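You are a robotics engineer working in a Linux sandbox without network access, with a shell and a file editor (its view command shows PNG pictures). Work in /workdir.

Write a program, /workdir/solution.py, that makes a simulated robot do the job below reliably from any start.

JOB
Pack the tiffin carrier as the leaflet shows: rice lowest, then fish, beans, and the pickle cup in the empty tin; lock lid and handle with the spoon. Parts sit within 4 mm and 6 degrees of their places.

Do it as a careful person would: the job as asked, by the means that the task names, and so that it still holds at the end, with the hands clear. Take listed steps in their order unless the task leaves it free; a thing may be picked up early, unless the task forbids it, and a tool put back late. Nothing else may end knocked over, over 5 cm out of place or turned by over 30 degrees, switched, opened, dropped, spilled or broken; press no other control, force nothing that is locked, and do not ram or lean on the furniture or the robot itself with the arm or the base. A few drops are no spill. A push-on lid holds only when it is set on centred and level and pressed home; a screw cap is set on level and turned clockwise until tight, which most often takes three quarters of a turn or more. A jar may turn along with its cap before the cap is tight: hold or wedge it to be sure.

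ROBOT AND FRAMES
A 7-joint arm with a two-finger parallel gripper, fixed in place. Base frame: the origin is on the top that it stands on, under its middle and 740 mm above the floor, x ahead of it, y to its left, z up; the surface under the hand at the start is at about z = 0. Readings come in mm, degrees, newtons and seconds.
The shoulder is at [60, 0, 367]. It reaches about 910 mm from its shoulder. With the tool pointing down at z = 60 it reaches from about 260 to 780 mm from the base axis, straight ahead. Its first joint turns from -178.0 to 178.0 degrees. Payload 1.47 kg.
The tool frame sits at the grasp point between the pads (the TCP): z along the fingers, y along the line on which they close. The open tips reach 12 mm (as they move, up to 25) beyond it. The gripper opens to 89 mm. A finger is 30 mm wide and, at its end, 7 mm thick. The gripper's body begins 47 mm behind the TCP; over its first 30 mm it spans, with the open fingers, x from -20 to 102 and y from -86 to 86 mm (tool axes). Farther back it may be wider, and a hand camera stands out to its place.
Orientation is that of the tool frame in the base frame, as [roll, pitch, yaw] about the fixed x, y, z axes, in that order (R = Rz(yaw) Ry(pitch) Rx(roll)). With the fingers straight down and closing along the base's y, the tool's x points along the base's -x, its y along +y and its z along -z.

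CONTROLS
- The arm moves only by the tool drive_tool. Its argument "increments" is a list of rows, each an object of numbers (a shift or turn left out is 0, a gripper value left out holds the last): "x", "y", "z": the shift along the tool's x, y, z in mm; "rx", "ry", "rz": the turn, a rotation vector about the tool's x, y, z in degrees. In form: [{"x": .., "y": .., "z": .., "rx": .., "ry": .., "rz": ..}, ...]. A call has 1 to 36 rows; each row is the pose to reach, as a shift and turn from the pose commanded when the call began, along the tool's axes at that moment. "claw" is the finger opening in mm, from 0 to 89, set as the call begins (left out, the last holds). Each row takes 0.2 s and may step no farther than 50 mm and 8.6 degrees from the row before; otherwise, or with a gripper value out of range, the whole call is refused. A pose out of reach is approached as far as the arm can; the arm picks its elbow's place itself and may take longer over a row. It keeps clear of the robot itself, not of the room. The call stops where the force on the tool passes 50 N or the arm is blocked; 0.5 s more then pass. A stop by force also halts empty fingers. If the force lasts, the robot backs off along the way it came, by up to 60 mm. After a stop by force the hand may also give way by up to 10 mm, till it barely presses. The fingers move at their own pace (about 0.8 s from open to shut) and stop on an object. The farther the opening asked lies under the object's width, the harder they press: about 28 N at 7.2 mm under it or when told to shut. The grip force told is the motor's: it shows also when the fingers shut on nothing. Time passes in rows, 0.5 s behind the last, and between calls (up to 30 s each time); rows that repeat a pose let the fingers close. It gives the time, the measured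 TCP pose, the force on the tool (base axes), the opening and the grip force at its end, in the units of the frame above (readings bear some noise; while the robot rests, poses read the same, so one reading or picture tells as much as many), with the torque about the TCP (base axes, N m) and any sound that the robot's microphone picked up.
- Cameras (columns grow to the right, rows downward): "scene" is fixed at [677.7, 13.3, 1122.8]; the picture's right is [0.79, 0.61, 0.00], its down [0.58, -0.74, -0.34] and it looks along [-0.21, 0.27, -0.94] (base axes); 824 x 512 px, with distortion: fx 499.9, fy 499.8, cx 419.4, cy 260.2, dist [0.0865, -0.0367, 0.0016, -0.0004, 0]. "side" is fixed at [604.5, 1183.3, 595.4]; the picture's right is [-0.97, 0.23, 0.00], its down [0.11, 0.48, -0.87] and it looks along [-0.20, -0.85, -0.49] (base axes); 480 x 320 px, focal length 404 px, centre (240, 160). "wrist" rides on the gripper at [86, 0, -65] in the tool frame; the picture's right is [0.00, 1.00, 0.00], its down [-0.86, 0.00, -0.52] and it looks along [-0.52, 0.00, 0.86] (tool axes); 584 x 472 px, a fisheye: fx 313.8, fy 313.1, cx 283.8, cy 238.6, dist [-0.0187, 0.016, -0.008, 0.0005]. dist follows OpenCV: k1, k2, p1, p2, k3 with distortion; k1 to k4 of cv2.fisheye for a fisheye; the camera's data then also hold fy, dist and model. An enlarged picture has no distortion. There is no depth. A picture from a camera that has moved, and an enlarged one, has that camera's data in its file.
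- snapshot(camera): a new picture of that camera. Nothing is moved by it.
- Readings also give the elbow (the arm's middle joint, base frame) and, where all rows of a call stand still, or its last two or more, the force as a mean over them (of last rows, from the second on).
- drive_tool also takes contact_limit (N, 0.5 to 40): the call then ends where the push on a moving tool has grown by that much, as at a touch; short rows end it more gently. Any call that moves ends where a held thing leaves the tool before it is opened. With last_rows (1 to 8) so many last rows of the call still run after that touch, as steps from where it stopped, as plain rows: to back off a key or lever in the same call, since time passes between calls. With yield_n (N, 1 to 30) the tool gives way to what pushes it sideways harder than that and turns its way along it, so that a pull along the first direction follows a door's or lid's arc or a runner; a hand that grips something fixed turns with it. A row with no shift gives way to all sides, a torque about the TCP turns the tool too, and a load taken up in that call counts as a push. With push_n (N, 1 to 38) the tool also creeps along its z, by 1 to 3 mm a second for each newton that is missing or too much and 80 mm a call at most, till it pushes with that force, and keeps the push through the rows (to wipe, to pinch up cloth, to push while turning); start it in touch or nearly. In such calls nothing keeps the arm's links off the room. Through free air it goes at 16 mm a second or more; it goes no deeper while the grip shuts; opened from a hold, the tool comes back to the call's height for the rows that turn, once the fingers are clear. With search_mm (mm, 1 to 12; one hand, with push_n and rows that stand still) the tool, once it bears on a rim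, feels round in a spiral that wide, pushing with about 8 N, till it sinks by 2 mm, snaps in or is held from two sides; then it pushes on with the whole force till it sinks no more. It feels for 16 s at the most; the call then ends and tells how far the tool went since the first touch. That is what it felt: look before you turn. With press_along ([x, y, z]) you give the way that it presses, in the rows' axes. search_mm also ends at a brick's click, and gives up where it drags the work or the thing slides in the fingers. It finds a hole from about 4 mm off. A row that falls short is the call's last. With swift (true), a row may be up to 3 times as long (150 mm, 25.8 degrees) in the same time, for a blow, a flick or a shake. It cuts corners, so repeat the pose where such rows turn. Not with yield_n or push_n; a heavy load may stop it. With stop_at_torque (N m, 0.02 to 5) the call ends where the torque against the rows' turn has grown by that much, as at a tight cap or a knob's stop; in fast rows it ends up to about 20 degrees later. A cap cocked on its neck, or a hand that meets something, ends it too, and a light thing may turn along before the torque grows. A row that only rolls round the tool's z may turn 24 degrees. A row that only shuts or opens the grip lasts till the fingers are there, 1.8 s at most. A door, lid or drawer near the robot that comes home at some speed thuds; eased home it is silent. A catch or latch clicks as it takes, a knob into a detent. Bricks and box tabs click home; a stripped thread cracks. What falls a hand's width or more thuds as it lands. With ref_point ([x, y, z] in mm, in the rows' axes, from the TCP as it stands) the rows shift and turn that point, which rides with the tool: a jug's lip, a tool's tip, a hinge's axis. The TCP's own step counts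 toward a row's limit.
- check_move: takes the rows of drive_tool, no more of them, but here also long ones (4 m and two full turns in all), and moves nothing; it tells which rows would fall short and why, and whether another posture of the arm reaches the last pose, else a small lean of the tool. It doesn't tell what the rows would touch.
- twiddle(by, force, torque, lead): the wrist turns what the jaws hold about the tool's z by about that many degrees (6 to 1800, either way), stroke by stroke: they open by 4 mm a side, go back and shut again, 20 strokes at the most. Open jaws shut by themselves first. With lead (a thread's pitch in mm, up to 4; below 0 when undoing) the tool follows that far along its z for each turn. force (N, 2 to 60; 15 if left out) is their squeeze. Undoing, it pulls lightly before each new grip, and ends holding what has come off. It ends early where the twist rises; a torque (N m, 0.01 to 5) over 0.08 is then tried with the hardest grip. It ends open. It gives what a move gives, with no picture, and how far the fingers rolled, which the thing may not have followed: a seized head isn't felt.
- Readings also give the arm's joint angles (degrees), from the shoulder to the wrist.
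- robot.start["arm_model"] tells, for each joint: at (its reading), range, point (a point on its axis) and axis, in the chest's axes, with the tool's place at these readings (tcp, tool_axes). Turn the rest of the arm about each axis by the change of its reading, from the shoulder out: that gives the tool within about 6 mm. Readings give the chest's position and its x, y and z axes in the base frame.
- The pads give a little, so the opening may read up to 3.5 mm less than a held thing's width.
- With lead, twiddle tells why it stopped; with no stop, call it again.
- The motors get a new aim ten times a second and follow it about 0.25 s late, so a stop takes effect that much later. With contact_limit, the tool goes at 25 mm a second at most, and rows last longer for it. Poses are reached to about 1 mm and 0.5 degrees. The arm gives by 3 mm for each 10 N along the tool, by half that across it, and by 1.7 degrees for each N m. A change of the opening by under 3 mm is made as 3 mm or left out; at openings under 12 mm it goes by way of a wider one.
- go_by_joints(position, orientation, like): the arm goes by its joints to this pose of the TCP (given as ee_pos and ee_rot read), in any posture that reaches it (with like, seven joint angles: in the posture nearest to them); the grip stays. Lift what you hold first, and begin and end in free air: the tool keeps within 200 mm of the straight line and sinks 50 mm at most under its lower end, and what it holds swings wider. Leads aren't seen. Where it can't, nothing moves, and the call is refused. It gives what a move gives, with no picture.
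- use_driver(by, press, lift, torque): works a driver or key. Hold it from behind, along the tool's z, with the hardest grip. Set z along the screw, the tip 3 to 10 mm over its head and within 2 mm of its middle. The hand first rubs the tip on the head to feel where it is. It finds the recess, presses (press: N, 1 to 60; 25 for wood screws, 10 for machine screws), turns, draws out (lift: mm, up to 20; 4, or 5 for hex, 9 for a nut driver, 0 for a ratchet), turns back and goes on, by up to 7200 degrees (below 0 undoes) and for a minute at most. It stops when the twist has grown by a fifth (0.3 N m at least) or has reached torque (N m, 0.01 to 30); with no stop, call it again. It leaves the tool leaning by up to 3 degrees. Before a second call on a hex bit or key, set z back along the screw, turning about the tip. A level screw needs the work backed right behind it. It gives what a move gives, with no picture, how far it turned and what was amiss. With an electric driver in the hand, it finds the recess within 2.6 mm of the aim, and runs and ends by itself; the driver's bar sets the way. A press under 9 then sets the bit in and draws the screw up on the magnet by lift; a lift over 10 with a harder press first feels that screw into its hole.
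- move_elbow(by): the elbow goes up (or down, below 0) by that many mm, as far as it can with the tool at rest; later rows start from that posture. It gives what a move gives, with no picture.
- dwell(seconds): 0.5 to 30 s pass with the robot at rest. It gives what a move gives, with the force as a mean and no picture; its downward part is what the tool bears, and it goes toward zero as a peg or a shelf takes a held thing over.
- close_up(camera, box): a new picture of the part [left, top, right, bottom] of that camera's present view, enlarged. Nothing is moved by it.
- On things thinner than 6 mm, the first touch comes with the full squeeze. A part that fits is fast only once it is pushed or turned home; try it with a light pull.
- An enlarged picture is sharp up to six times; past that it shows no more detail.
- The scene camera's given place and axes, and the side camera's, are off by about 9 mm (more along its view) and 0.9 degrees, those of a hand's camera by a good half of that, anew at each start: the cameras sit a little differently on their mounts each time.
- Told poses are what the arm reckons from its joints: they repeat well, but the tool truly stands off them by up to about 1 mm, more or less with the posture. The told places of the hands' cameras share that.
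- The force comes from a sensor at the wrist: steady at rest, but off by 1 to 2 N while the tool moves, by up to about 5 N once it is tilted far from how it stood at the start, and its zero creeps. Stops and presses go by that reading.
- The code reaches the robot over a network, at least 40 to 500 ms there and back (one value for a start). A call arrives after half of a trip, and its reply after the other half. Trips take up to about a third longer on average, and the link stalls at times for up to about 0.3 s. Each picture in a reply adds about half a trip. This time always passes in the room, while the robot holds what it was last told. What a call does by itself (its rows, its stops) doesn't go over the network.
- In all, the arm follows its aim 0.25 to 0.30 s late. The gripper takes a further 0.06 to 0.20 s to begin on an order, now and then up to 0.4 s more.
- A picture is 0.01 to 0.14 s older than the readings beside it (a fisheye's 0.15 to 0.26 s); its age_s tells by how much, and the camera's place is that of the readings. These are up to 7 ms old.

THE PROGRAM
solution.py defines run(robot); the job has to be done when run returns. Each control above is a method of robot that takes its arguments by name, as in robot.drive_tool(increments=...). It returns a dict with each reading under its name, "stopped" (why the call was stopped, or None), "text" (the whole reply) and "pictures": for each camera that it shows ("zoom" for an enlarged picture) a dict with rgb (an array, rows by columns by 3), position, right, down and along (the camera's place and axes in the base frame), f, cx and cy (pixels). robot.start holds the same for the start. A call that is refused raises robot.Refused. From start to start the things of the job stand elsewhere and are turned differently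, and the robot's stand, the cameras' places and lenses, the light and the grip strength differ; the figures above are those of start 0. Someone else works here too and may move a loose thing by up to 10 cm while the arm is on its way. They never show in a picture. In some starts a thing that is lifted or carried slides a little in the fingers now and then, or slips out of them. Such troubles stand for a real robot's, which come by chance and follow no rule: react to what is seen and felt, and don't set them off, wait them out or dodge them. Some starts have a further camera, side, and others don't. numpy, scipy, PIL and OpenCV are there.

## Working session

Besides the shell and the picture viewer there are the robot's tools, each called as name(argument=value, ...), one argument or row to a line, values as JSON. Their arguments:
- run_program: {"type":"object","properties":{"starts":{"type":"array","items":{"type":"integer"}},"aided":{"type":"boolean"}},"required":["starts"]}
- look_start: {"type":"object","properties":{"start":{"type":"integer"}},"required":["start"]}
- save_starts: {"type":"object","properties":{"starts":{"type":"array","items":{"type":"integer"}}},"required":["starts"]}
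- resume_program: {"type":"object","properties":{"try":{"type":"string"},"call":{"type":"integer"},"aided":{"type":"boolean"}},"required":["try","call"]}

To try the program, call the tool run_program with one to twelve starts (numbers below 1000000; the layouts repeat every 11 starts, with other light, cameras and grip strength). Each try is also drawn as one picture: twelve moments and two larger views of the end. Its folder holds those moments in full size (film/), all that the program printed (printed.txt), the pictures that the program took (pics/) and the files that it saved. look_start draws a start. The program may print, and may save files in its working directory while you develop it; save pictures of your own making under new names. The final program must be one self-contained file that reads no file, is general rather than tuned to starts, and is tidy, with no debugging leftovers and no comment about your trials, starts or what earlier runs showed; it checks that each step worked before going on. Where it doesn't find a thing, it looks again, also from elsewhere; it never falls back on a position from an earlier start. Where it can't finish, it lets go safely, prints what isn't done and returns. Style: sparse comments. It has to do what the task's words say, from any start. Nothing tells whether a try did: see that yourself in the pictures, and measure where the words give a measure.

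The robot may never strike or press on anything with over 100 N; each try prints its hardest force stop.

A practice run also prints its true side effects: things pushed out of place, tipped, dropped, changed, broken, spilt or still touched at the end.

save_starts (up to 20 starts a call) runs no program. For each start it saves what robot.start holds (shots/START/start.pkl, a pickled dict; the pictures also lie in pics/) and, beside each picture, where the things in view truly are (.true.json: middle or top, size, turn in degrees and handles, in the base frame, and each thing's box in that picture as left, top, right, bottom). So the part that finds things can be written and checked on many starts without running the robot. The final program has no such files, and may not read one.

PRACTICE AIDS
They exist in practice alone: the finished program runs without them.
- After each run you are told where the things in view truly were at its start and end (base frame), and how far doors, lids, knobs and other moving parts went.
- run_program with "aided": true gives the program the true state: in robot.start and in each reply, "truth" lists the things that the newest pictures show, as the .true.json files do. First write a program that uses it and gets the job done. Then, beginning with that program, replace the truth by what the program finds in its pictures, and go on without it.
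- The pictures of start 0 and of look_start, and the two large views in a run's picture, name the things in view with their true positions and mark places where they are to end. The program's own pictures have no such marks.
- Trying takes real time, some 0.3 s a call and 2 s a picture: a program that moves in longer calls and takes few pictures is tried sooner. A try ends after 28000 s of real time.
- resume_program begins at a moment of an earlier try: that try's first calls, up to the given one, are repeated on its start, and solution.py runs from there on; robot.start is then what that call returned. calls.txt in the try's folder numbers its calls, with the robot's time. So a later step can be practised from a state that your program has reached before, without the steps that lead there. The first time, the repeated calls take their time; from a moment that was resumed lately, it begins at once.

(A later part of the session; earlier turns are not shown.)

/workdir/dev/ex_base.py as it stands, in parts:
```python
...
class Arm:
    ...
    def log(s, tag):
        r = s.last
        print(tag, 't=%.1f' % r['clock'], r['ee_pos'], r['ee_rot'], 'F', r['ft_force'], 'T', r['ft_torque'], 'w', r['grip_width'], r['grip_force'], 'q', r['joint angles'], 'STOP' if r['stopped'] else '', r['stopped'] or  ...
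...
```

```bash
cd /workdir && python3 - <<'E'
import pickle,cv2,numpy as np,json
ims=[]
for s in range(11,23):
    d=pickle.load(open(f'shots/{s}/start.pkl','rb'))
    im=d['pictures']['scene']['rgb'][:,:,::-1].copy()
    im=cv2.resize(im,None,fx=.75,fy=.75,interpolation=cv2.INTER_AREA)
    cv2.putText(im,str(s),(5,20),0,.7,(0,255,255),2); ims.append(im)
cv2.imwrite('/tmp/m.png',np.vstack([np.hstack(ims[i:i+3]) for i in range(0,12,3)]))
for s in (0,11,22,33,44):
    t=json.load(open(f'shots/{s}/pics/000_scene.true.json'))
    t=t if isinstance(t,list) else t.get('things',t)
    print(s,[(x['name'][:9],x['centre'][:2],x['yaw']) for x in t])
    d=pickle.load(open(f'shots/{s}/start.pkl','rb')); print(d['ee_pos'],d['ee_rot'],d['joint angles'],d['pictures']['scene']['position'],d['pictures']['scene']['f'])
print(d['arm_model'])
print(t[0])
E
```

```text
0 [('carrier f', [347.0, 258.0], -38.0), ('rice tin', [556.0, 8.0], 59.0), ('chilli fi', [497.0, 540.0], -136.0), ('bean tin', [283.0, 82.0], 65.0), ('empty tin', [268.0, 480.0], -59.0), ('pickle cu', [407.0, 66.0], -23.0), ('carrier l', [266.0, -117.0], 79.0), ('carrying ', [263.0, 713.0], 42.0), ('locking s', [519.0, 228.0], 80.0), ('spoon res', [517.0, 216.0], 80.0)]
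[429.0, -4.5, 344.0] [179.9, 0.1, -180.0] [77.3, -50.7, -59.3, 131.0, -42.1, 83.2, -143.5] [ 677.7   13.3 1122.8] 499.9
11 [('carrier f', [347.0, 258.0], -38.0), ('rice tin', [556.0, 8.0], 59.0), ('chilli fi', [497.0, 540.0], -136.0), ('bean tin', [283.0, 82.0], 65.0), ('empty tin', [268.0, 480.0], -59.0), ('pickle cu', [407.0, 66.0], -23.0), ('carrier l', [266.0, -117.0], 79.0), ('carrying ', [263.0, 713.0], 42.0), ('locking s', [519.0, 228.0], 80.0), ('spoon res', [517.0, 216.0], 80.0)]
[459.0, 60.1, 358.5] [179.9, 0.0, -180.0] [91.1, -44.0, -63.9, 123.3, -39.0, 81.9, -138.2] [ 671.3  425.  1154.9] 604.2
22 [('carrier f', [347.0, 258.0], -38.0), ('rice tin', [556.0, 8.0], 59.0), ('chilli fi', [497.0, 540.0], -136.0), ('bean tin', [283.0, 82.0], 65.0), ('empty tin', [268.0, 480.0], -59.0), ('pickle cu', [407.0, 66.0], -23.0), ('carrier l', [266.0, -117.0], 79.0), ('carrying ', [263.0, 713.0], 42.0), ('locking s', [519.0, 228.0], 80.0), ('leaflet', [63.0, 481.0], 87.0), ('spoon res', [517.0, 216.0], 80.0)]
[276.1, 340.2, 308.7] [-180.0, 0.0, -180.0] [50.6, -11.6, 6.6, 132.3, 1.5, 59.2, -123.7] [ 499.8  215.  1185.1] 580.3
33 [('carrier f', [347.0, 258.0], -38.0), ('rice tin', [556.0, 8.0], 59.0), ('chilli fi', [497.0, 540.0], -136.0), ('bean tin', [283.0, 82.0], 65.0), ('empty tin', [268.0, 480.0], -59.0), ('pickle cu', [407.0, 66.0], -23.0), ('carrier l', [266.0, -117.0], 79.0), ('carrying ', [263.0, 713.0], 42.0), ('locking s', [519.0, 228.0], 80.0), ('leaflet', [63.0, 481.0], 87.0), ('spoon res', [517.0, 216.0], 80.0)]
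[299.1, 368.4, 349.1] [-180.0, 0.0, -180.0] [50.9, -6.6, 5.8, 120.4, 0.7, 66.1, -123.6] [ 952.3   72.3 1423.3] 682.8
44 [('carrier f', [347.0, 258.0], -38.0), ('rice tin', [556.0, 8.0], 59.0), ('chilli fi', [497.0, 540.0], -136.0), ('bean tin', [283.0, 82.0], 65.0), ('empty tin', [268.0, 480.0], -59.0), ('pickle cu', [407.0, 66.0], -23.0), ('carrier l', [266.0, -117.0], 79.0), ('carrying ', [263.0, 713.0], 42.0), ('locking s', [519.0, 228.0], 80.0), ('spoon res', [517.0, 216.0], 80.0), ('leaflet', [63.0, 481.0], 87.0)]
[374.6, 285.0, 285.7] [-180.0, 0.0, -180.0] [36.2, -5.8, 5.8, 130.5, 0.7, 55.3, -138.4] [ 680.5  482.1 1142.9] 485.4
{'at': [36.2, -5.76, 5.81, 130.46, 0.7, 55.29, -138.43], 'range': [[-175.0, 175.0], [-116.0, 118.0], [-175.0, 175.0], [-3.0, 181.0], [-175.0, 175.0], [-95.0, 178.0], [-175.0, 175.0]], 'point': [[60.0, 0.0, 0.0], [60.0, 0.0, 0.0], [36.3, -17.4, 291.6], [75.1, 17.6, 296.8], [318.0, 234.4, 165.4], [318.0, 234.4, 165.4], [374.9, 284.9, 68.4]], 'axis': [[0.0, 0.0, 1.0], [-0.5905, 0.807, 0.0], [-0.081, -0.0593, 0.9949], [-0.6688, 0.7433, -0.0102], [0.6149, 0.5455, -0.5696], [-0.6637, 0.748, -0.0001], [-0.0001, -0.0002, -1.0]], 'slides': [False, False, False, False, False, False, False], 'tcp': [374.9, 284.8, -81.4], 'tool_axes': [[-1.0, -0.0002, 0.0001], [-0.0002, 1.0, -0.0002], [-0.0001, -0.0002, -1.0]]}
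{'name': 'carrier frame', 'centre': [347.0, 258.0, 106.0], 'size': [120.0, 120.0, 212.0], 'yaw': -38.0, 'tilt': 0, 'foot_top_z': [0.0, 212.0], 'box': [390, 213, 442, 265]}
```

View /tmp/m.png

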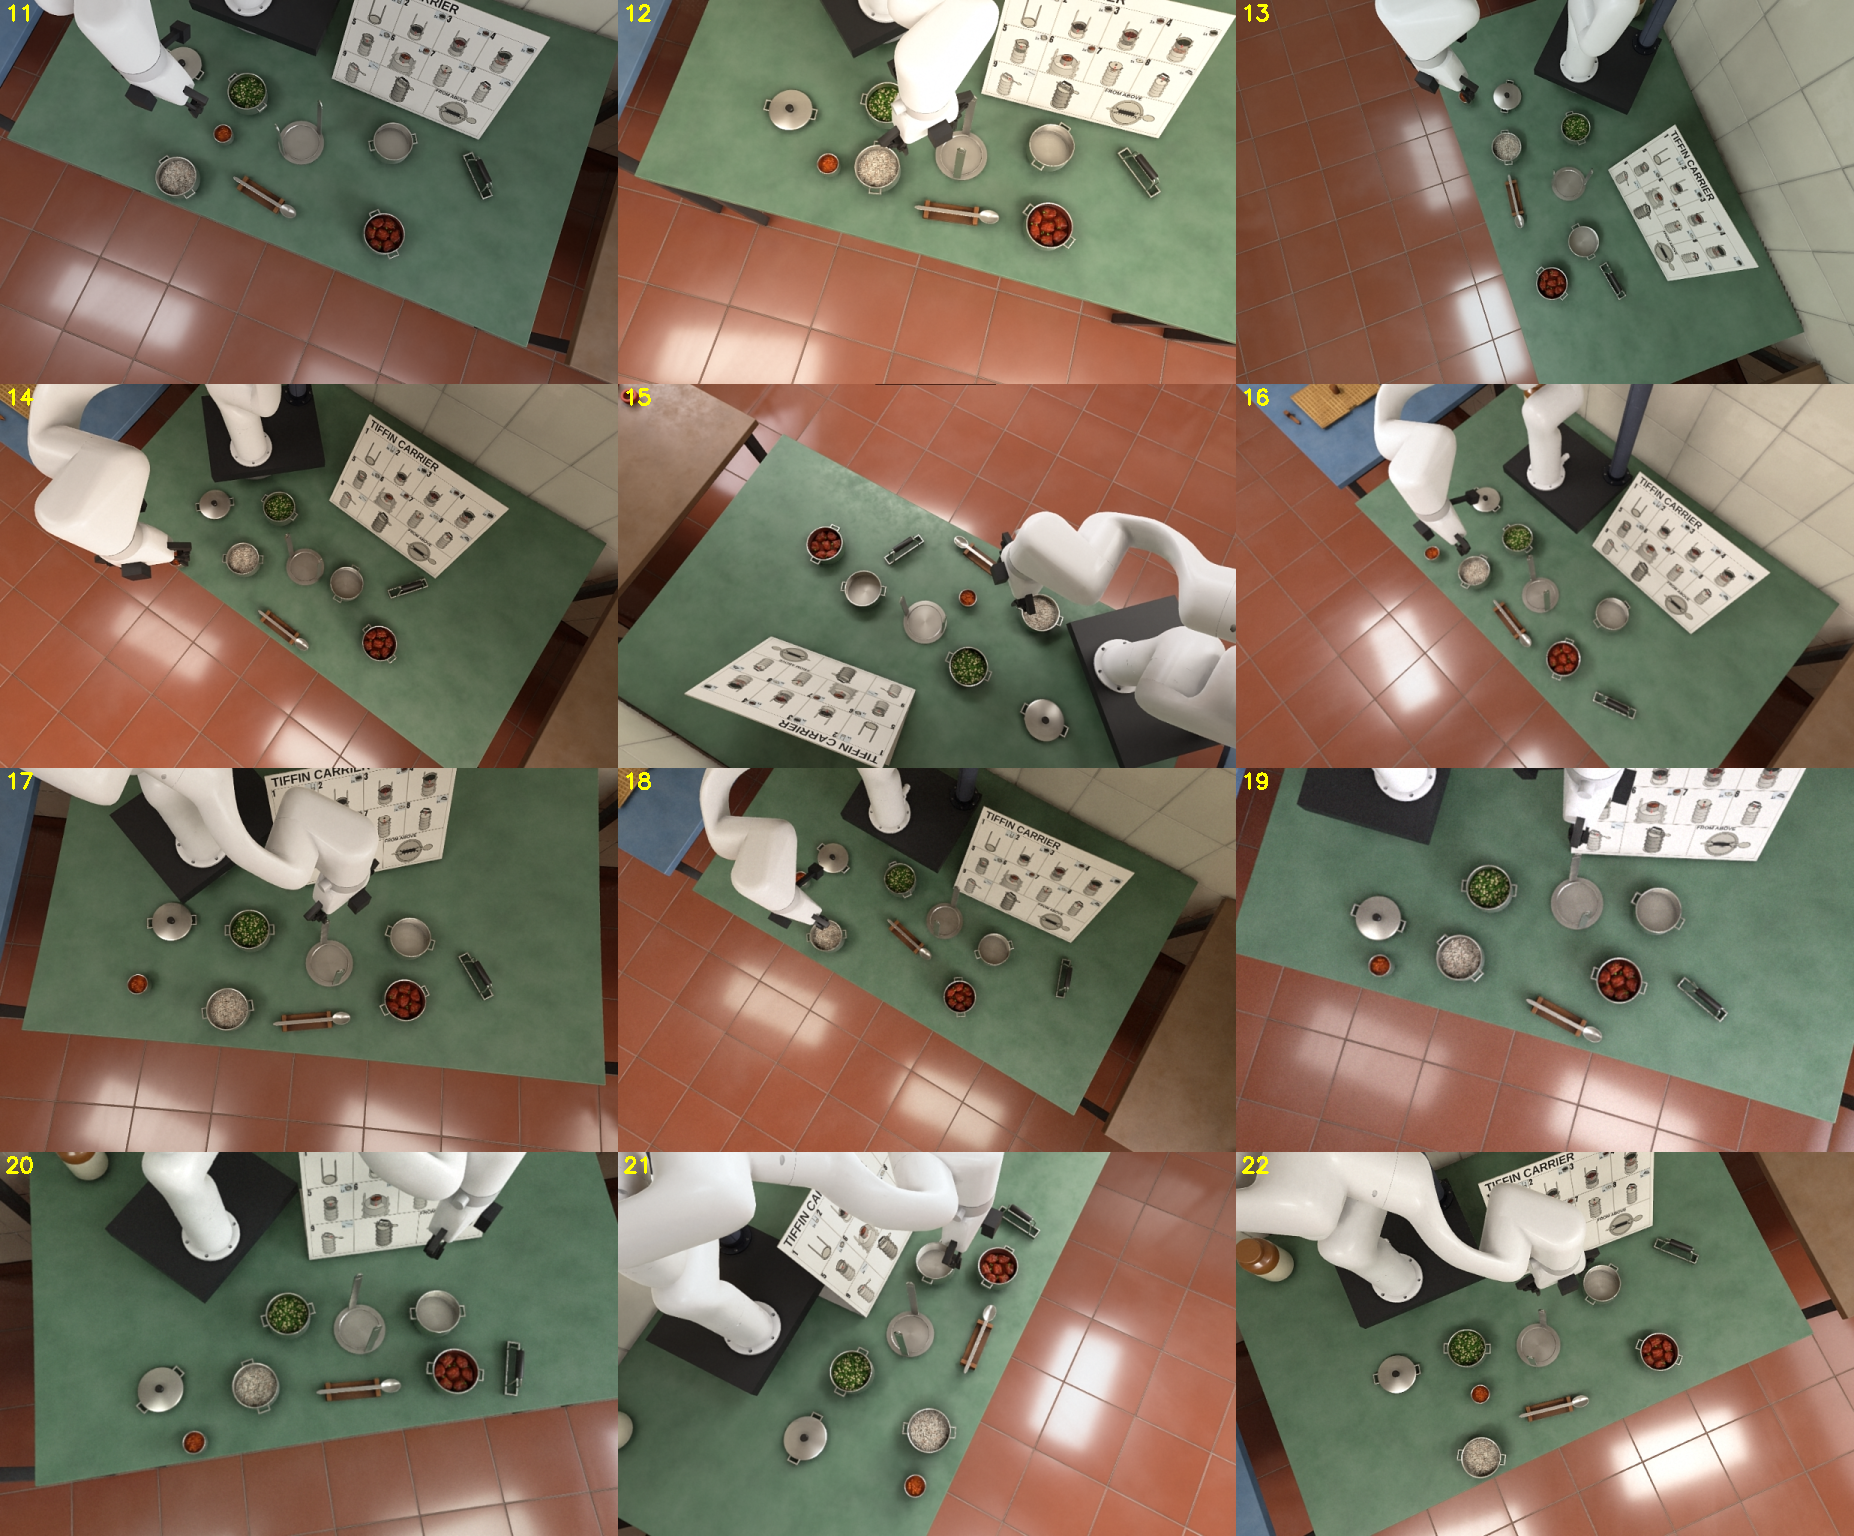

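```bash
cd /workdir && cat > dev/lay.py <<'E'
import pickle,json,numpy as np,glob
def truth(s):
    out={}
    for f in glob.glob(f'/workdir/shots/{s}/pics/*.true.json'):
        t=json.load(open(f)); t=t if isinstance(t,list) else t.get('things',t)
        for x in t: out[x['name']]=x
    return out
SH={'carrier frame':'frame','rice tin':'rice','chilli fish tin':'fish','bean tin':'beans','empty tin':'empty','pickle cup':'cup','carrier lid':'lid','carrying handle':'handle','locking spoon':'spoon','leaflet':'leaflet','spoon rest':'rest'}
def layout(k):
    out={}
    for s in range(k%11,51,11):
        for n,x in truth(s).items():
            if n in SH: out[SH[n]]=np.array(x['centre'][:2]+[x['yaw']],float)
    return out
if __name__=='__main__':
    w=lambda a:(a+180)%360-180
    for k in range(11):
        L=layout(k); o=[]
        for n in 'frame rice fish beans empty cup lid handle spoon leaflet'.split():
            if n not in L: o.append(n+' ?'); continue
            x,y,a=L[n]; az=np.degrees(np.arctan2(y,x-60)); o.append('%s %d/%d/%d'%(n[:3],np.hypot(x-60,y),az,w(a-az)))
        print(k,' | '.join(o))
    P=[pickle.load(open(f'shots/{s}/start.pkl','rb')) for s in range(51)]
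    p=np.array([d['ee_pos'] for d in P]); print(p.min(0),p.max(0)); print(np.hypot(p[:,0]-60,p[:,1]).min(),np.hypot(p[:,0]-60,p[:,1]).max())
    q=np.array([d['joint angles'] for d in P]); print(q.min(0),q.max(0)); print({tuple(np.round(np.abs(d['ee_rot']))) for d in P})
    print(sum('side' in d['pictures'] for d in P))
    c=np.array([d['pictures']['scene']['position'] for d in P]); print(c.min(0),c.max(0))
    c=np.array([d['pictures']['scene']['along'] for d in P]); print(c.min(0),c.max(0))
    print(np.array([[d['pictures']['wrist'][k] for k in('f','cx','cy')] for d in P]).std(0), {d['pictures']['wrist']['rgb'].shape for d in P},{d['pictures']['scene']['rgb'].shape for d in P},{d['pictures']['scene'].get('model') for d in P},{d['pictures']['wrist'].get('model') for d in P})
    print(np.array([d['pictures']['wrist']['f'] for d in P]))
    from scipy.spatial.transform import Rotation as Rot
    c=np.array([Rot.from_euler('xyz',d['ee_rot'],degrees=True).as_matrix().T@(np.array(d['pictures']['wrist']['position'])-d['ee_pos']) for d in P]); print(c.min(0),c.max(0))
    c=np.array([Rot.from_euler('xyz',d['ee_rot'],degrees=True).as_matrix().T@(np.array(d['pictures']['wrist']['along'])) for d in P]); print(c.min(0),c.max(0))
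E
python3 dev/lay.py
```

```text
0 fra 385/41/-79 | ric 496/0/58 | fis 694/51/172 | bea 237/20/44 | emp 523/66/-125 | cup 353/10/-33 | lid 236/-29/108 | han 741/74/-32 | spo 512/26/53 | lea 481/89/-2
1 fra 382/-2/-38 | ric 380/-32/178 | fis 624/5/14 | bea 227/-29/78 | emp 498/18/-84 | cup 392/-48/-19 | lid 325/-73/-57 | han 688/26/155 | spo 506/-11/64 | lea 474/41/3
2 fra 386/20/-84 | ric 360/-17/49 | fis 723/17/51 | bea 195/22/24 | emp 585/26/-154 | cup 399/-53/-89 | lid 259/-49/64 | han 721/33/21 | spo 498/-1/39 | lea 560/55/-4
3 fra 386/15/25 | ric 334/-13/-87 | fis 701/23/-174 | bea 184/17/30 | emp 502/25/-65 | cup 403/-44/-175 | lid 192/-51/142 | han 639/39/-120 | spo 557/0/42 | lea 499/59/-17
4 fra 492/-29/169 | ric 217/-55/-163 | fis 831/-39/-91 | bea 361/-14/154 | emp 677/-32/-169 | cup 402/-42/161 | lid 214/23/-67 | han 631/-46/66 | spo 439/-58/4 | lea 734/-8/-26
5 fra 393/41/-152 | ric 397/8/-172 | fis 601/49/154 | bea 226/19/-112 | emp 508/67/98 | cup 455/-11/178 | lid 220/-35/127 | han 753/59/-128 | spo 500/31/51 | lea 479/95/-7
6 fra 413/8/-32 | ric 400/-30/-89 | fis 614/12/62 | bea 225/-11/63 | emp 551/26/5 | cup 370/-65/-175 | lid 193/-68/123 | han 739/25/-38 | spo 497/-7/62 | lea 384/58/3
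7 fra 355/59/120 | ric 421/1/124 | fis 601/51/-17 | bea 185/38/16 | emp 525/68/67 | cup 345/-27/-5 | lid 221/-31/109 | han 742/77/-59 | spo 379/38/38 | lea 477/94/0
8 fra 447/-19/-44 | ric 401/-59/-150 | fis 631/-28/-152 | bea 285/-38/48 | emp 611/-11/-3 | cup 411/-84/75 | lid 308/-90/87 | han 801/-21/176 | spo 621/-41/29 | lea 568/9/3
9 fra 384/6/-41 | ric 345/-36/3 | fis 615/7/-158 | bea 236/-8/-119 | emp 533/18/20 | cup 451/-57/143 | lid 352/-72/156 | han 731/13/104 | spo 468/-9/51 | lea 425/50/-6
10 fra 353/28/-103 | ric 461/-2/-155 | fis 600/44/-139 | bea 233/4/85 | emp 460/51/42 | cup 509/-16/109 | lid 266/-38/130 | han 709/53/-63 | spo 523/26/67 | lea 376/76/14
[  66.9 -453.4  266.9] [491.5 472.5 372.7]
325.87390199278 489.69316923967807
[-107.4  -54.8 -115.3  110.3  -42.1   53.5 -153. ] [ 98.1  61.5  74.3 148.   53.7  92.9 153.8]
{(np.float64(180.0), np.float64(0.0), np.float64(180.0))}
51
[ 317.9 -607.7 1040.6] [ 980.8  514.  1476.5]
[-0.3889 -0.2582 -0.9986] [ 0.1203  0.3513 -0.913 ]
[2.84217094e-13 2.84217094e-13 2.27373675e-13] {(472, 584, 3)} {(512, 824, 3)} {'radial'} {'fisheye'}
[313.8 313.8 313.8 313.8 313.8 313.8 313.8 313.8 313.8 313.8 313.8 313.8
 313.8 313.8 313.8 313.8 313.8 313.8 313.8 313.8 313.8 313.8 313.8 313.8
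 313.8 313.8 313.8 313.8 313.8 313.8 313.8 313.8 313.8 313.8 313.8 313.8
 313.8 313.8 313.8 313.8 313.8 313.8 313.8 313.8 313.8 313.8 313.8 313.8
 313.8 313.8 313.8]
[ 84.4         -0.60228858 -64.80068531] [ 86.7          0.56078298 -61.6       ]
[-0.51919998 -0.002       0.8546    ] [-0.51549921  0.0028      0.85690027]
```

```bash
cd /workdir && ls runs/004_start3/*.png runs/005_start3/*.png runs/006_start10/*.png runs/007_start3/*.png | sed 's/runs\///' | tr '\n' ' '; cat dev/ex3.py | head -90; cat dev/mont.py
```

```text
004_start3/cup.png 004_start3/cup_0.png 004_start3/f1.png 004_start3/f1_0.png 004_start3/f1_1.png 004_start3/f2.png 004_start3/f2_0.png 004_start3/f2_1.png 004_start3/f3.png 004_start3/f3_0.png 004_start3/film.png 004_start3/lid.png 004_start3/lid_0.png 004_start3/rice.png 004_start3/rice_0.png 004_start3/shut.png 004_start3/shut_scene.png 004_start3/shut_side.png 005_start3/cup0.png 005_start3/cup1.png 005_start3/emp0.png 005_start3/film.png 005_start3/fish1.png 005_start3/fr1.png 005_start3/fr2.png 005_start3/fr3.png 005_start3/fr4.png 005_start3/fr5.png 005_start3/fr6.png 005_start3/han2.png 005_start3/lid0.png 005_start3/lid1.png 005_start3/lid2.png 005_start3/rice0.png 005_start3/rice1.png 005_start3/rice2.png 005_start3/rice3.png 005_start3/rice4.png 005_start3/rice5.png 005_start3/rice6.png 005_start3/side0.png 005_start3/side1.png 005_start3/side2.png 005_start3/spoon0.png 005_start3/spoon1.png 005_start3/spoon2.png 005_start3/spoon3.png 005_start3/spoon4.png 005_start3/spoon5.png 006_start10/c_1.png 006_start10/c_3.png 006_start10/c_6.png 006_start10/c_7.png 006_start10/film.png 006_start10/h_0.png 006_start10/h_1.png 006_start10/h_2.png 006_start10/h_3.png 006_start10/h_6.png 006_start10/h_7.png 006_start10/h_8.png 006_start10/l_1.png 006_start10/l_3.png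 006_start10/l_6.png 006_start10/l_7.png 006_start10/s_0.png 006_start10/s_1.png 006_start10/s_2.png 006_start10/s_3.png 006_start10/t0_0.png 006_start10/t0_1.png 006_start10/t0_2.png 006_start10/t0_3.png 006_start10/t0_4.png 006_start10/t0_5.png 006_start10/t0_6.png 006_start10/t0_7.png 006_start10/t1_0.png 006_start10/t1_1.png 006_start10/t1_2.png 006_start10/t1_3.png 006_start10/t1_4.png 006_start10/t1_5.png 006_start10/t1_6.png 006_start10/t1_7.png 006_start10/t2_0.png 006_start10/t2_1.png 006_start10/t2_2.png 006_start10/t2_3.png 006_start10/t2_4.png 006_start10/t2_5.png 006_start10/t2_6.png 006_start10/t2_7.png 006_start10/t3_0.png 006_start10/t3_1.png 006_start10/t3_2.png 006_start10/t3_3.png 006_start10/t3_4.png 006_start10/t3_5.png 006_start10/t3_6.png 006_start10/t3_7.png 007_start3/back0.png 007_start3/back0s.png 007_start3/film.png 007_start3/han0.png 007_start3/han1.png 007_start3/han2.png 007_start3/han3.png 007_start3/leaf0.png 007_start3/leaf1.png 007_start3/leaf2.png def wrap(a): return (a + 180) % 360 - 180
def uvec(y): return np.array([np.cos(np.radians(y)), np.sin(np.radians(y)), 0])
def az(p): return np.degrees(np.arctan2(p[1], p[0] - 60))
Z = np.array([0, 0, 1.])
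def run(robot):
    a = Arm(robot)
    T = {t['name']: t for t in robot.start['truth']}
    def pix(cam, P):
        p = robot.start['pictures'][cam]; d = np.array(P) - p['position']
        return p['cx'] + p['f'] * (d @ p['right']) / (d @ p['along']), p['cy'] + p['f'] * (d @ p['down']) / (d @ p['along']), p['f'] / (d @ p['along'])
    def side(name, P, half=120, cam='side'):
        u, v, k = pix(cam, P); h = half * k
        H, W = robot.start['pictures'][cam]['rgb'].shape[:2]
        try: a.zoom(name, cam, [max(0, u - 1.5 * h), max(0, v - h), min(W, u + 1.5 * h), min(H, v + h)])
        except Exception as e: print(e)
    def truth(n):
        r = robot.snapshot(camera='scene')
        print({t['name']: (t['centre'], t['yaw'], t['tilt'], t['foot_top_z']) for t in r['truth'] if t['name'] in n})
    def transit(p, yaw, z=300, tilt=0):
        a.move([a.p[0], a.p[1], z])
        y0 = np.degrees(np.arctan2(a.cR[1, 0], a.cR[0, 0]))
        j0, j1 = wrap(az(a.p) - y0), wrap(az(p) - yaw); p0 = a.p.copy()
        for s in (0.34, 0.67, 1):
            q = p0 + (np.array([p[0], p[1], z]) - p0) * s
            a.move(q, down(az(q) - (j0 + (j1 - j0) * s), tilt * s))
    def best(p, yaws): return min(yaws, key=lambda y: abs(wrap(az(p) - y)))
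    def touch(z, lim=6, step=4):
        r = a.move([a.cp[0], a.cp[1], z], step=step, contact_limit=lim); a.log('touch'); return r
    a.move([a.p[0], a.p[1], 350])
    a.joints([450, -90, 350], down(0), like=[-12, -10, 0, 120, 0, 70, -12]); a.log('j')
    fc = np.array(T['carrier frame']['centre']) * [1, 1, 0]; fy = T['carrier frame']['yaw']
    for i, n in enumerate(['rice tin', 'chilli fish tin', 'bean tin', 'empty tin']):
        c = np.array(T[n]['centre']) * [1, 1, 0]; y = best(c, [T[n]['yaw'], T[n]['yaw'] + 180])
        s = max([1, -1], key=lambda s: np.linalg.norm(c + s * 48 * uvec(y + 90) - fc))
        g = c + s * 48 * uvec(y + 90)
        transit(g, y); a.grip(26); a.move(g + 90 * Z); touch(45 + 25 - 16); a.grip(0, 5); a.log('grip ' + n)
        side('t%d_0' % i, c + 80 * Z, 100)
        a.move(g + 90 * Z, step=10, hold=3); a.log('lift'); truth([n]); a.snap('t%d_1' % i, 'wrist'); side('t%d_2' % i, c + 80 * Z, 100)
        y2 = best(fc, [fy, fy + 180]); g = fc + s * 48 * uvec(y2 + 90)
        transit(g, y2, 285); a.move(g + 280 * Z, hold=3); a.log('hover'); a.snap('t%d_3' % i, 'wrist'); truth([n, 'carrier frame']); side('t%d_4' % i, fc + 230 * Z, 130)
        r = touch(190)
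        a.snap('t%d_5' % i, 'wrist')
        if not r['stopped']: touch(50)
        side('t%d_6' % i, fc + 130 * Z, 150); a.snap('t%d_7' % i, 'wrist'); truth([n, 'carrier frame'])
        a.grip(18, 4); a.log('open'); a.move([a.p[0], a.p[1], 290], step=20); truth([n, 'carrier frame'])
    n = 'pickle cup'; c = np.array(T[n]['centre']) * [1, 1, 0]
    transit(c, az(c)); a.grip(66); a.move(c + 80 * Z); touch(36); a.grip(42, 5); a.log('grip ' + n)
    a.move(c + 80 * Z, step=10, hold=3); a.log('lift'); truth([n]); a.snap('c_1', 'wrist')
    y2 = best(fc, [fy + 45, fy + 135, fy + 225, fy + 315])
    transit(fc, y2, 285); a.move(fc + 260 * Z); a.snap('c_3', 'wrist'); touch(150, 4); side('c_6', fc + 190 * Z, 100); a.snap('c_7', 'wrist'); truth([n, 'carrier frame'])
    a.grip(56, 4); a.log('open'); a.move([a.p[0], a.p[1], 290], step=20); truth([n, 'carrier frame'])
    n = 'carrier lid'; c = np.array(T[n]['centre']) * [1, 1, 0]; y = best(c, [T[n]['yaw'] + 90, T[n]['yaw'] + 270])
    transit(c, y); a.grip(40); a.move(c + 80 * Z); touch(39); a.grip(0, 5); a.log('grip ' + n)
    a.move(c + 80 * Z, step=10, hold=3); a.log('lift'); truth([n]); a.snap('l_1', 'wrist')
    y2 = best(fc, [fy + 90, fy + 270])
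    transit(fc, y2, 285); a.move(fc + 265 * Z); a.snap('l_3', 'wrist'); touch(180, 6); side('l_6', fc + 190 * Z, 100); a.snap('l_7', 'wrist'); truth([n, 'carrier frame'])
    a.grip(36, 4); a.log('open'); a.move([a.p[0], a.p[1], 290], step=20); truth([n, 'carrier frame'])
    n = 'carrying handle'; c = np.array(T[n]['centre']) * [1, 1, 0]; y = best(c, [T[n]['yaw'], T[n]['yaw'] + 180])
    transit(c * .97, y, 250); a.grip(40); a.move(c + 130 * Z); a.snap('h_0', 'wrist'); touch(66); a.grip(0, 5); a.log('grip ' + n)
    a.move(c + 110 * Z, step=10, hold=3); a.log('lift'); truth([n]); a.snap('h_1', 'wrist'); side('h_2', c + 80 * Z, 80)
    a.move(c * .95 + 200 * Z)
    y2 = best(fc, [fy, fy + 180])
    transit(fc, y2, 310); a.move(fc + 295 * Z); a.snap('h_3', 'wrist'); touch(220, 6); side('h_6', fc + 190 * Z, 100); a.snap('h_7', 'wrist'); truth([n, 'carrier frame'])
    a.grip(36, 4); a.log('open'); a.move([a.p[0], a.p[1], 310], step=20); truth([n, 'carrier frame'])
    side('h_8', fc + 190 * Z, 60)
    n = 'locking spoon'; c = np.array(T[n]['centre']) * [1, 1, 0]; y = T[n]['yaw']; g = c + 72 * uvec(y)
    transit(g, y, 310, 15); a.grip(50); R = a.cR; g = g + 21 * Z - R[:, 2] * 14
    a.move(g + 40 * Z); a.snap('s_0', 'wrist'); touch(g[2]); a.grip(0, 5); a.log('grip ' + n)
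    a.move(g + 40 * Z, step=10, hold=3); a.log('lift'); truth([n]); a.snap('s_1', 'wrist'); side('s_2', c + 60 * Z, 80)
    a.zoom('s_3', 'wrist', [184, 272, 384, 472])
import sys,cv2,numpy as np
# mont.py out cols width files...
out,cols,w=sys.argv[1],int(sys.argv[2]),int(sys.argv[3])
ims=[]
for f in sys.argv[4:]:
    im=cv2.imread(f)
    im=cv2.resize(im,(w,int(im.shape[0]*w/im.shape[1])),interpolation=cv2.INTER_AREA if w<im.shape[1] else cv2.INTER_CUBIC)
    cv2.putText(im,f[-40:],(4,14),0,0.45,(0,255,255),1)
    ims.append(im)
h=max(i.shape[0] for i in ims)
ims=[np.vstack([i,np.zeros((h-i.shape[0],w,3),np.uint8)]) for i in ims]
while len(ims)%cols: ims.append(ims[0]*0)
cv2.imwrite(out,np.vstack([np.hstack(ims[i:i+cols]) for i in range(0,len(ims),cols)]))
```

```bash
cd /workdir/runs && python3 ../dev/mont.py /tmp/m1.png 4 480 005_start3/{fr1,fr2,fr4,rice0,rice2,emp0,fish1,cup1,lid0,lid1,spoon0}.png 007_start3/han0.png && python3 ../dev/mont.py /tmp/m2.png 4 480 006_start10/{t0_1,t0_3,t1_3,t3_3,t3_5,t3_7,c_1,c_3,l_1,l_3,h_1,h_3}.png
```

```text
(no output)
```

View /tmp/m1.png

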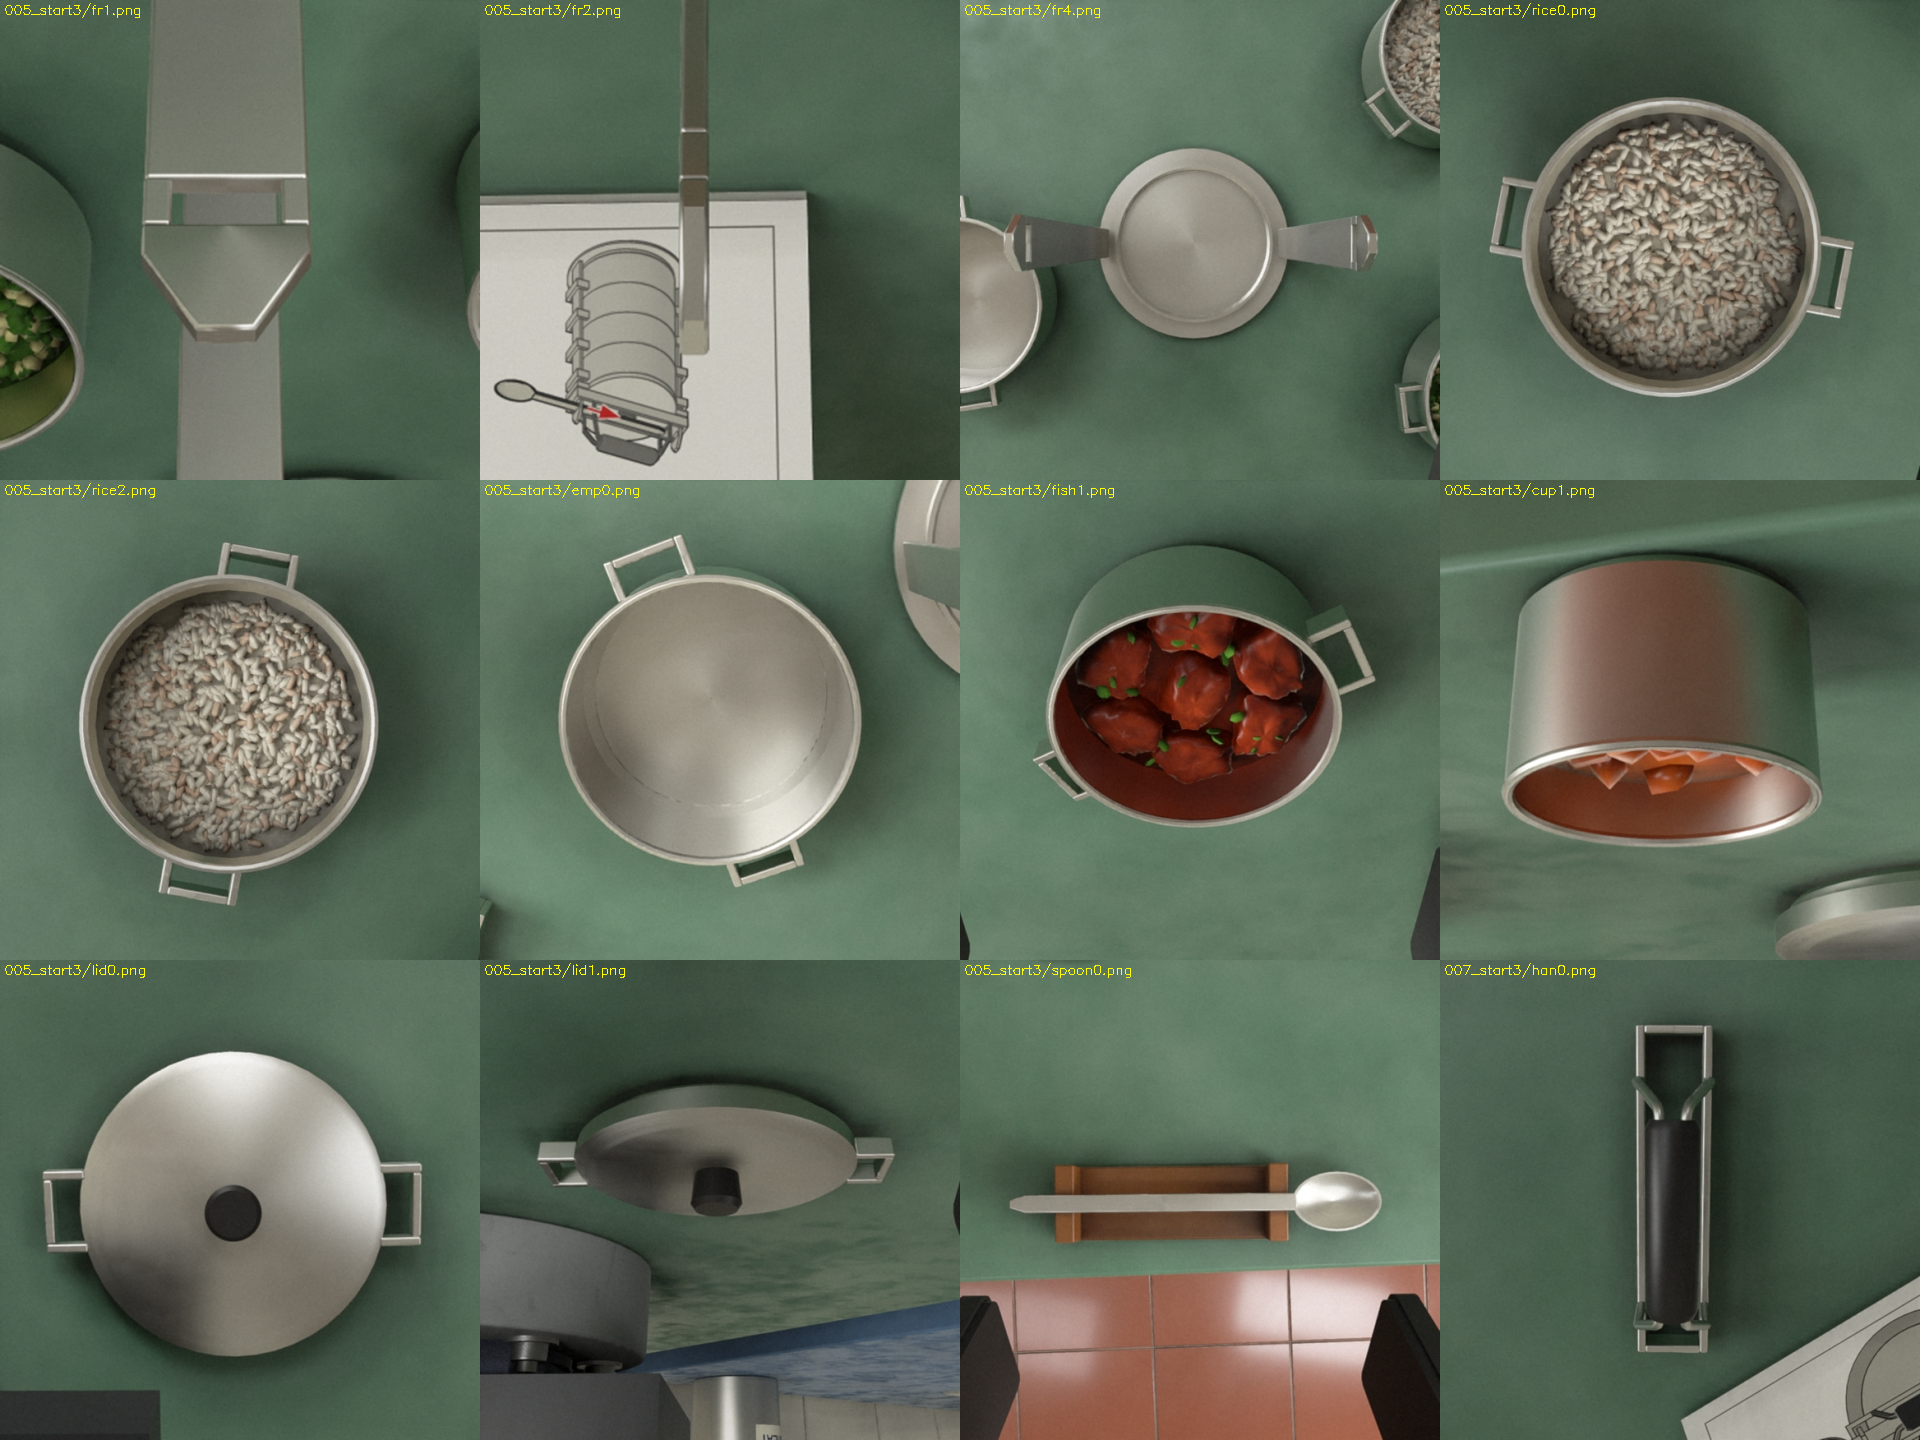

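View /tmp/m2.png

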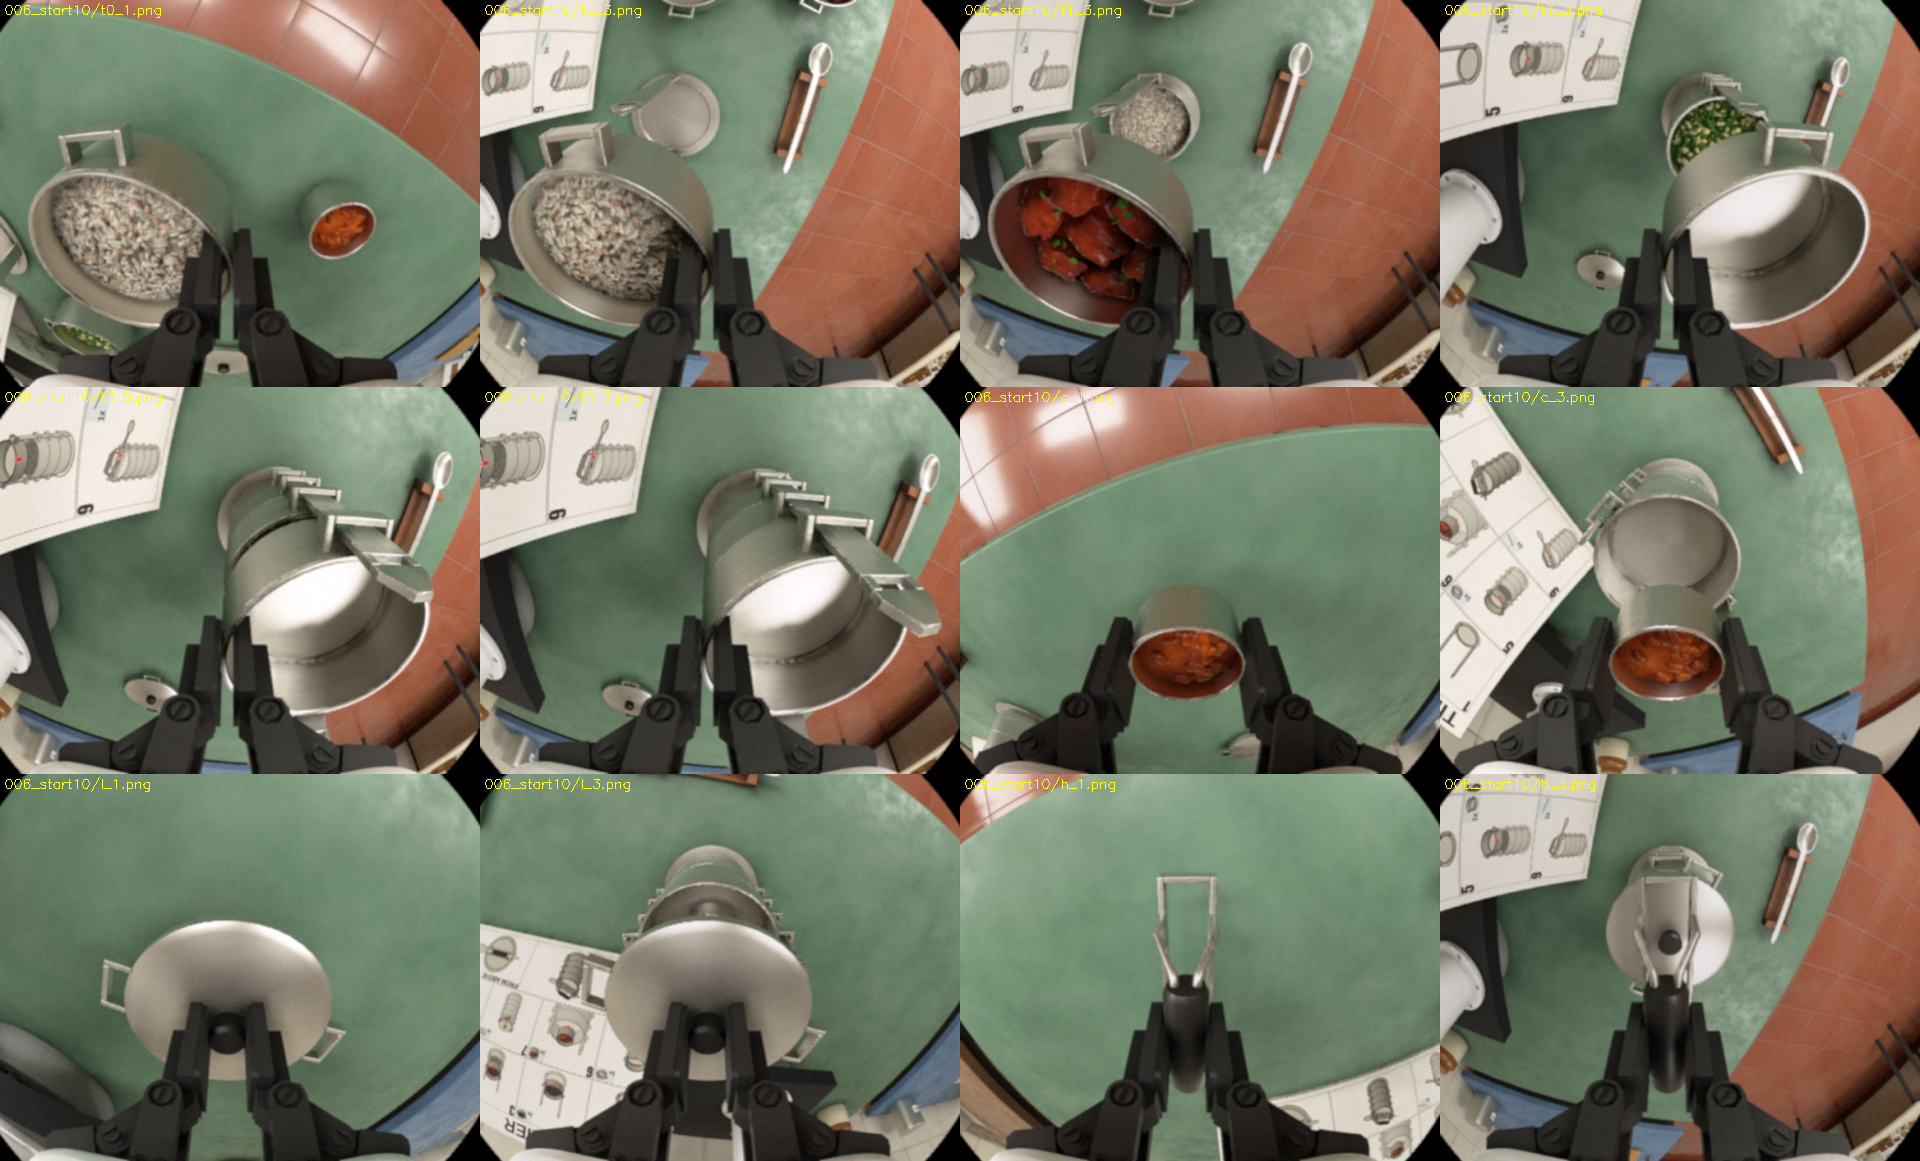

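```bash
cd /workdir && cat > dev/col.py <<'E'
import pickle,numpy as np,cv2,sys
sys.path.insert(0,'dev'); from lay import *
np.set_printoptions(precision=2,suppress=True,linewidth=170)
def proj(p,P):
    C=np.array([p['right'],p['down'],p['along']]).T; X=(P-p['position'])@C; x=X[:,:2]/X[:,2:]
    k=p['dist']; r2=(x**2).sum(1,keepdims=True); x=x*(1+k[0]*r2+k[1]*r2*r2)
    return x*p['f']+[p['cx'],p['cy']]
res={}
for s in range(51):
    d=pickle.load(open(f'shots/{s}/start.pkl','rb')); p=d['pictures']['scene']; L=layout(s)
    l=np.log(cv2.GaussianBlur(p['rgb'].astype(np.float32),(0,0),.7)+6); a=l[...,0]-l[...,1]; b=l[...,2]-l[...,1]
    g=(a<-.2)&(b<-.05)&(b>-.7); tab=np.array([np.median(a[g]),np.median(b[g]),np.median(l[...,1][g])])
    res.setdefault('table',[]).append(tab)
    F=np.dstack([a,b,l[...,1]-tab[2]]); 
    # find the offset through the fish tin
    def samp(P,o=0):
        uv=np.round(proj(p,P)+o).astype(int); uv=np.clip(uv,0,[823,511]); return F[uv[:,1],uv[:,0]]
    def disc(n,r,z,dx=0):
        x,y,yaw=L[n]; t=np.random.rand(200)*6.3; q=np.sqrt(np.random.rand(200))*r
        return np.c_[x+dx*np.cos(np.radians(yaw))+q*np.cos(t),y+dx*np.sin(np.radians(yaw))+q*np.sin(t),t*0+z]
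    P=disc('fish',46,40); o=max(((i,j) for i in range(-16,17) for j in range(-16,17)),key=lambda o:np.minimum(samp(P,o)[:,0],.6).mean())
    res.setdefault('off',[]).append([o[0],o[1],np.hypot(*o)/p['f']*p['position'][2]])
    for n,r,z,dx in [('rice',28,35,0),('fish',28,35,0),('beans',28,35,0),('empty',28,35,0),('cup',10,25,0),('lid',35,10,0),('frame',35,4,0),('handle',4,55,0),('spoon',8,20,72)]:
        res.setdefault(n,[]).append(np.median(samp(disc(n,r,z,dx),o),0))
    v=samp(disc('spoon',20,15,-10),o); res.setdefault('rest',[]).append(v[np.argsort(v[:,0])[150]])
    x,y,yaw=L['leaflet']; u=np.array([np.cos(np.radians(yaw)),np.sin(np.radians(yaw)),0]); n=np.array([-u[1],u[0],0]); t=np.random.rand(300,1)
    P=np.array([x,y,0])+u*(np.random.rand(300,1)*400-200)+n*(-95+148*t)+[0,0,265]*t
    res.setdefault('leaf',[]).append(np.median(samp(P,o),0))
for n,v in res.items():
    v=np.array(v); print(n.ljust(7),*[np.percentile(v[:,i],[0,10,50,90,100]) for i in range(3)])
E
python3 dev/col.py
```

```text
table   [-0.26 -0.23 -0.21 -0.2  -0.2 ] [-0.34 -0.32 -0.26 -0.19 -0.17] [4.16 4.41 4.69 4.85 4.94]
off     [-10.  -7.   1.   9.  16.] [-13.  -7.  -1.   8.  16.] [ 2.64  5.49 15.18 26.12 32.55]
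rice    [0.03 0.06 0.1  0.13 0.16] [-0.22 -0.19 -0.15 -0.1  -0.09] [0.17 0.23 0.31 0.71 0.83]
fish    [0.85 0.91 0.97 1.03 1.06] [-0.7  -0.65 -0.57 -0.46 -0.43] [-1.23 -1.13 -0.99 -0.72 -0.44]
beans   [-0.27 -0.21 -0.13 -0.01  0.07] [-0.87 -0.8  -0.7  -0.13  0.01] [-0.49 -0.36 -0.24  0.48  0.81]
empty   [0.   0.03 0.08 0.11 0.13] [-0.2  -0.18 -0.13 -0.08 -0.04] [0.03 0.12 0.19 0.62 0.8 ]
cup     [0.04 0.77 0.83 0.89 0.94] [-1.1  -1.   -0.9  -0.58 -0.02] [-0.84 -0.74 -0.59 -0.2   0.79]
lid     [-0.    0.03  0.08  0.11  0.14] [-0.2  -0.17 -0.14 -0.07 -0.03] [-0.11  0.01  0.14  0.46  0.79]
frame   [0.01 0.03 0.08 0.11 0.13] [-0.2  -0.18 -0.14 -0.08 -0.06] [-0.03  0.06  0.16  0.57  0.77]
handle  [-0.09 -0.01  0.05  0.11  0.15] [-0.2  -0.17 -0.1  -0.06 -0.03] [-1.11 -0.91 -0.67 -0.22  0.14]
spoon   [-0.01  0.01  0.06  0.09  0.09] [-0.18 -0.16 -0.09 -0.05 -0.02] [-0.1   0.1   0.42  0.78  1.1 ]
rest    [0.23 0.34 0.42 0.48 0.48] [-0.58 -0.51 -0.43 -0.31 -0.19] [-0.71 -0.62 -0.49 -0.08  0.05]
leaf    [-0.02  0.    0.04  0.07  0.09] [-0.16 -0.12 -0.08 -0.03 -0.01] [0.44 0.53 0.61 0.89 1.15]
```

```bash
cd /workdir && sed -i 's/g=(a<-.2)&(b<-.05)&(b>-.7)/g=(a<-.08)\&(b<-.05)\&(b>-.5)/' dev/col.py && python3 dev/col.py | head -1; python3 - <<'E'
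import pickle,numpy as np,cv2
for s in (0,11,12,13,19,20):
    d=pickle.load(open(f'/workdir/shots/{s}/start.pkl','rb'))
    for c in ('scene','wrist'):
        r=d['pictures'][c]['rgb']; l=np.log(r+6.); a=l[...,0]-l[...,1]; b=l[...,2]-l[...,1]; g=(a<-.08)&(b<-.05)
        print(s,c,r.dtype,np.median(r[g],0),np.percentile(a[g],[5,50,95]).round(2),np.percentile(b[g],[5,50,95]).round(2),g.mean().round(2))
    im=cv2.imread(f'/workdir/shots/{s}/pics/000_wrist.png')[:,:,::-1]; print(np.abs(im.astype(int)-r).mean())
E
```

```text
table   [-0.26 -0.23 -0.19 -0.16 -0.13] [-0.31 -0.28 -0.24 -0.19 -0.17] [4.55 4.63 4.75 4.87 5.01]
0 scene uint8 [ 91. 111.  84.] [-0.21 -0.18 -0.13] [-0.33 -0.26 -0.22] 0.27
0 wrist uint8 [107. 126.  99.] [-0.2  -0.15 -0.09] [-0.29 -0.23 -0.18] 0.4
0.0
11 scene uint8 [76. 96. 80.] [-0.25 -0.22 -0.19] [-0.21 -0.18 -0.15] 0.4
11 wrist uint8 [77. 95. 78.] [-0.24 -0.19 -0.11] [-0.23 -0.18 -0.12] 0.4
0.0
12 scene uint8 [121. 143. 110.] [-0.18 -0.16 -0.13] [-0.28 -0.25 -0.23] 0.4
12 wrist uint8 [112. 131. 104.] [-0.18 -0.14 -0.09] [-0.28 -0.22 -0.17] 0.35
0.0
13 scene uint8 [ 76. 100.  81.] [-0.3  -0.26 -0.21] [-0.29 -0.2  -0.15] 0.28
13 wrist uint8 [ 89. 111.  89.] [-0.25 -0.2  -0.12] [-0.27 -0.21 -0.15] 0.35
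0.0
19 scene uint8 [ 99. 122. 102.] [-0.24 -0.2  -0.16] [-0.21 -0.17 -0.13] 0.51
19 wrist uint8 [ 86. 107.  89.] [-0.26 -0.2  -0.12] [-0.29 -0.18 -0.09] 0.39
0.0
20 scene uint8 [ 83. 108.  86.] [-0.28 -0.25 -0.2 ] [-0.28 -0.22 -0.18] 0.5
20 wrist uint8 [ 77. 104.  90.] [-0.34 -0.28 -0.19] [-0.2  -0.13 -0.07] 0.4
0.0
```

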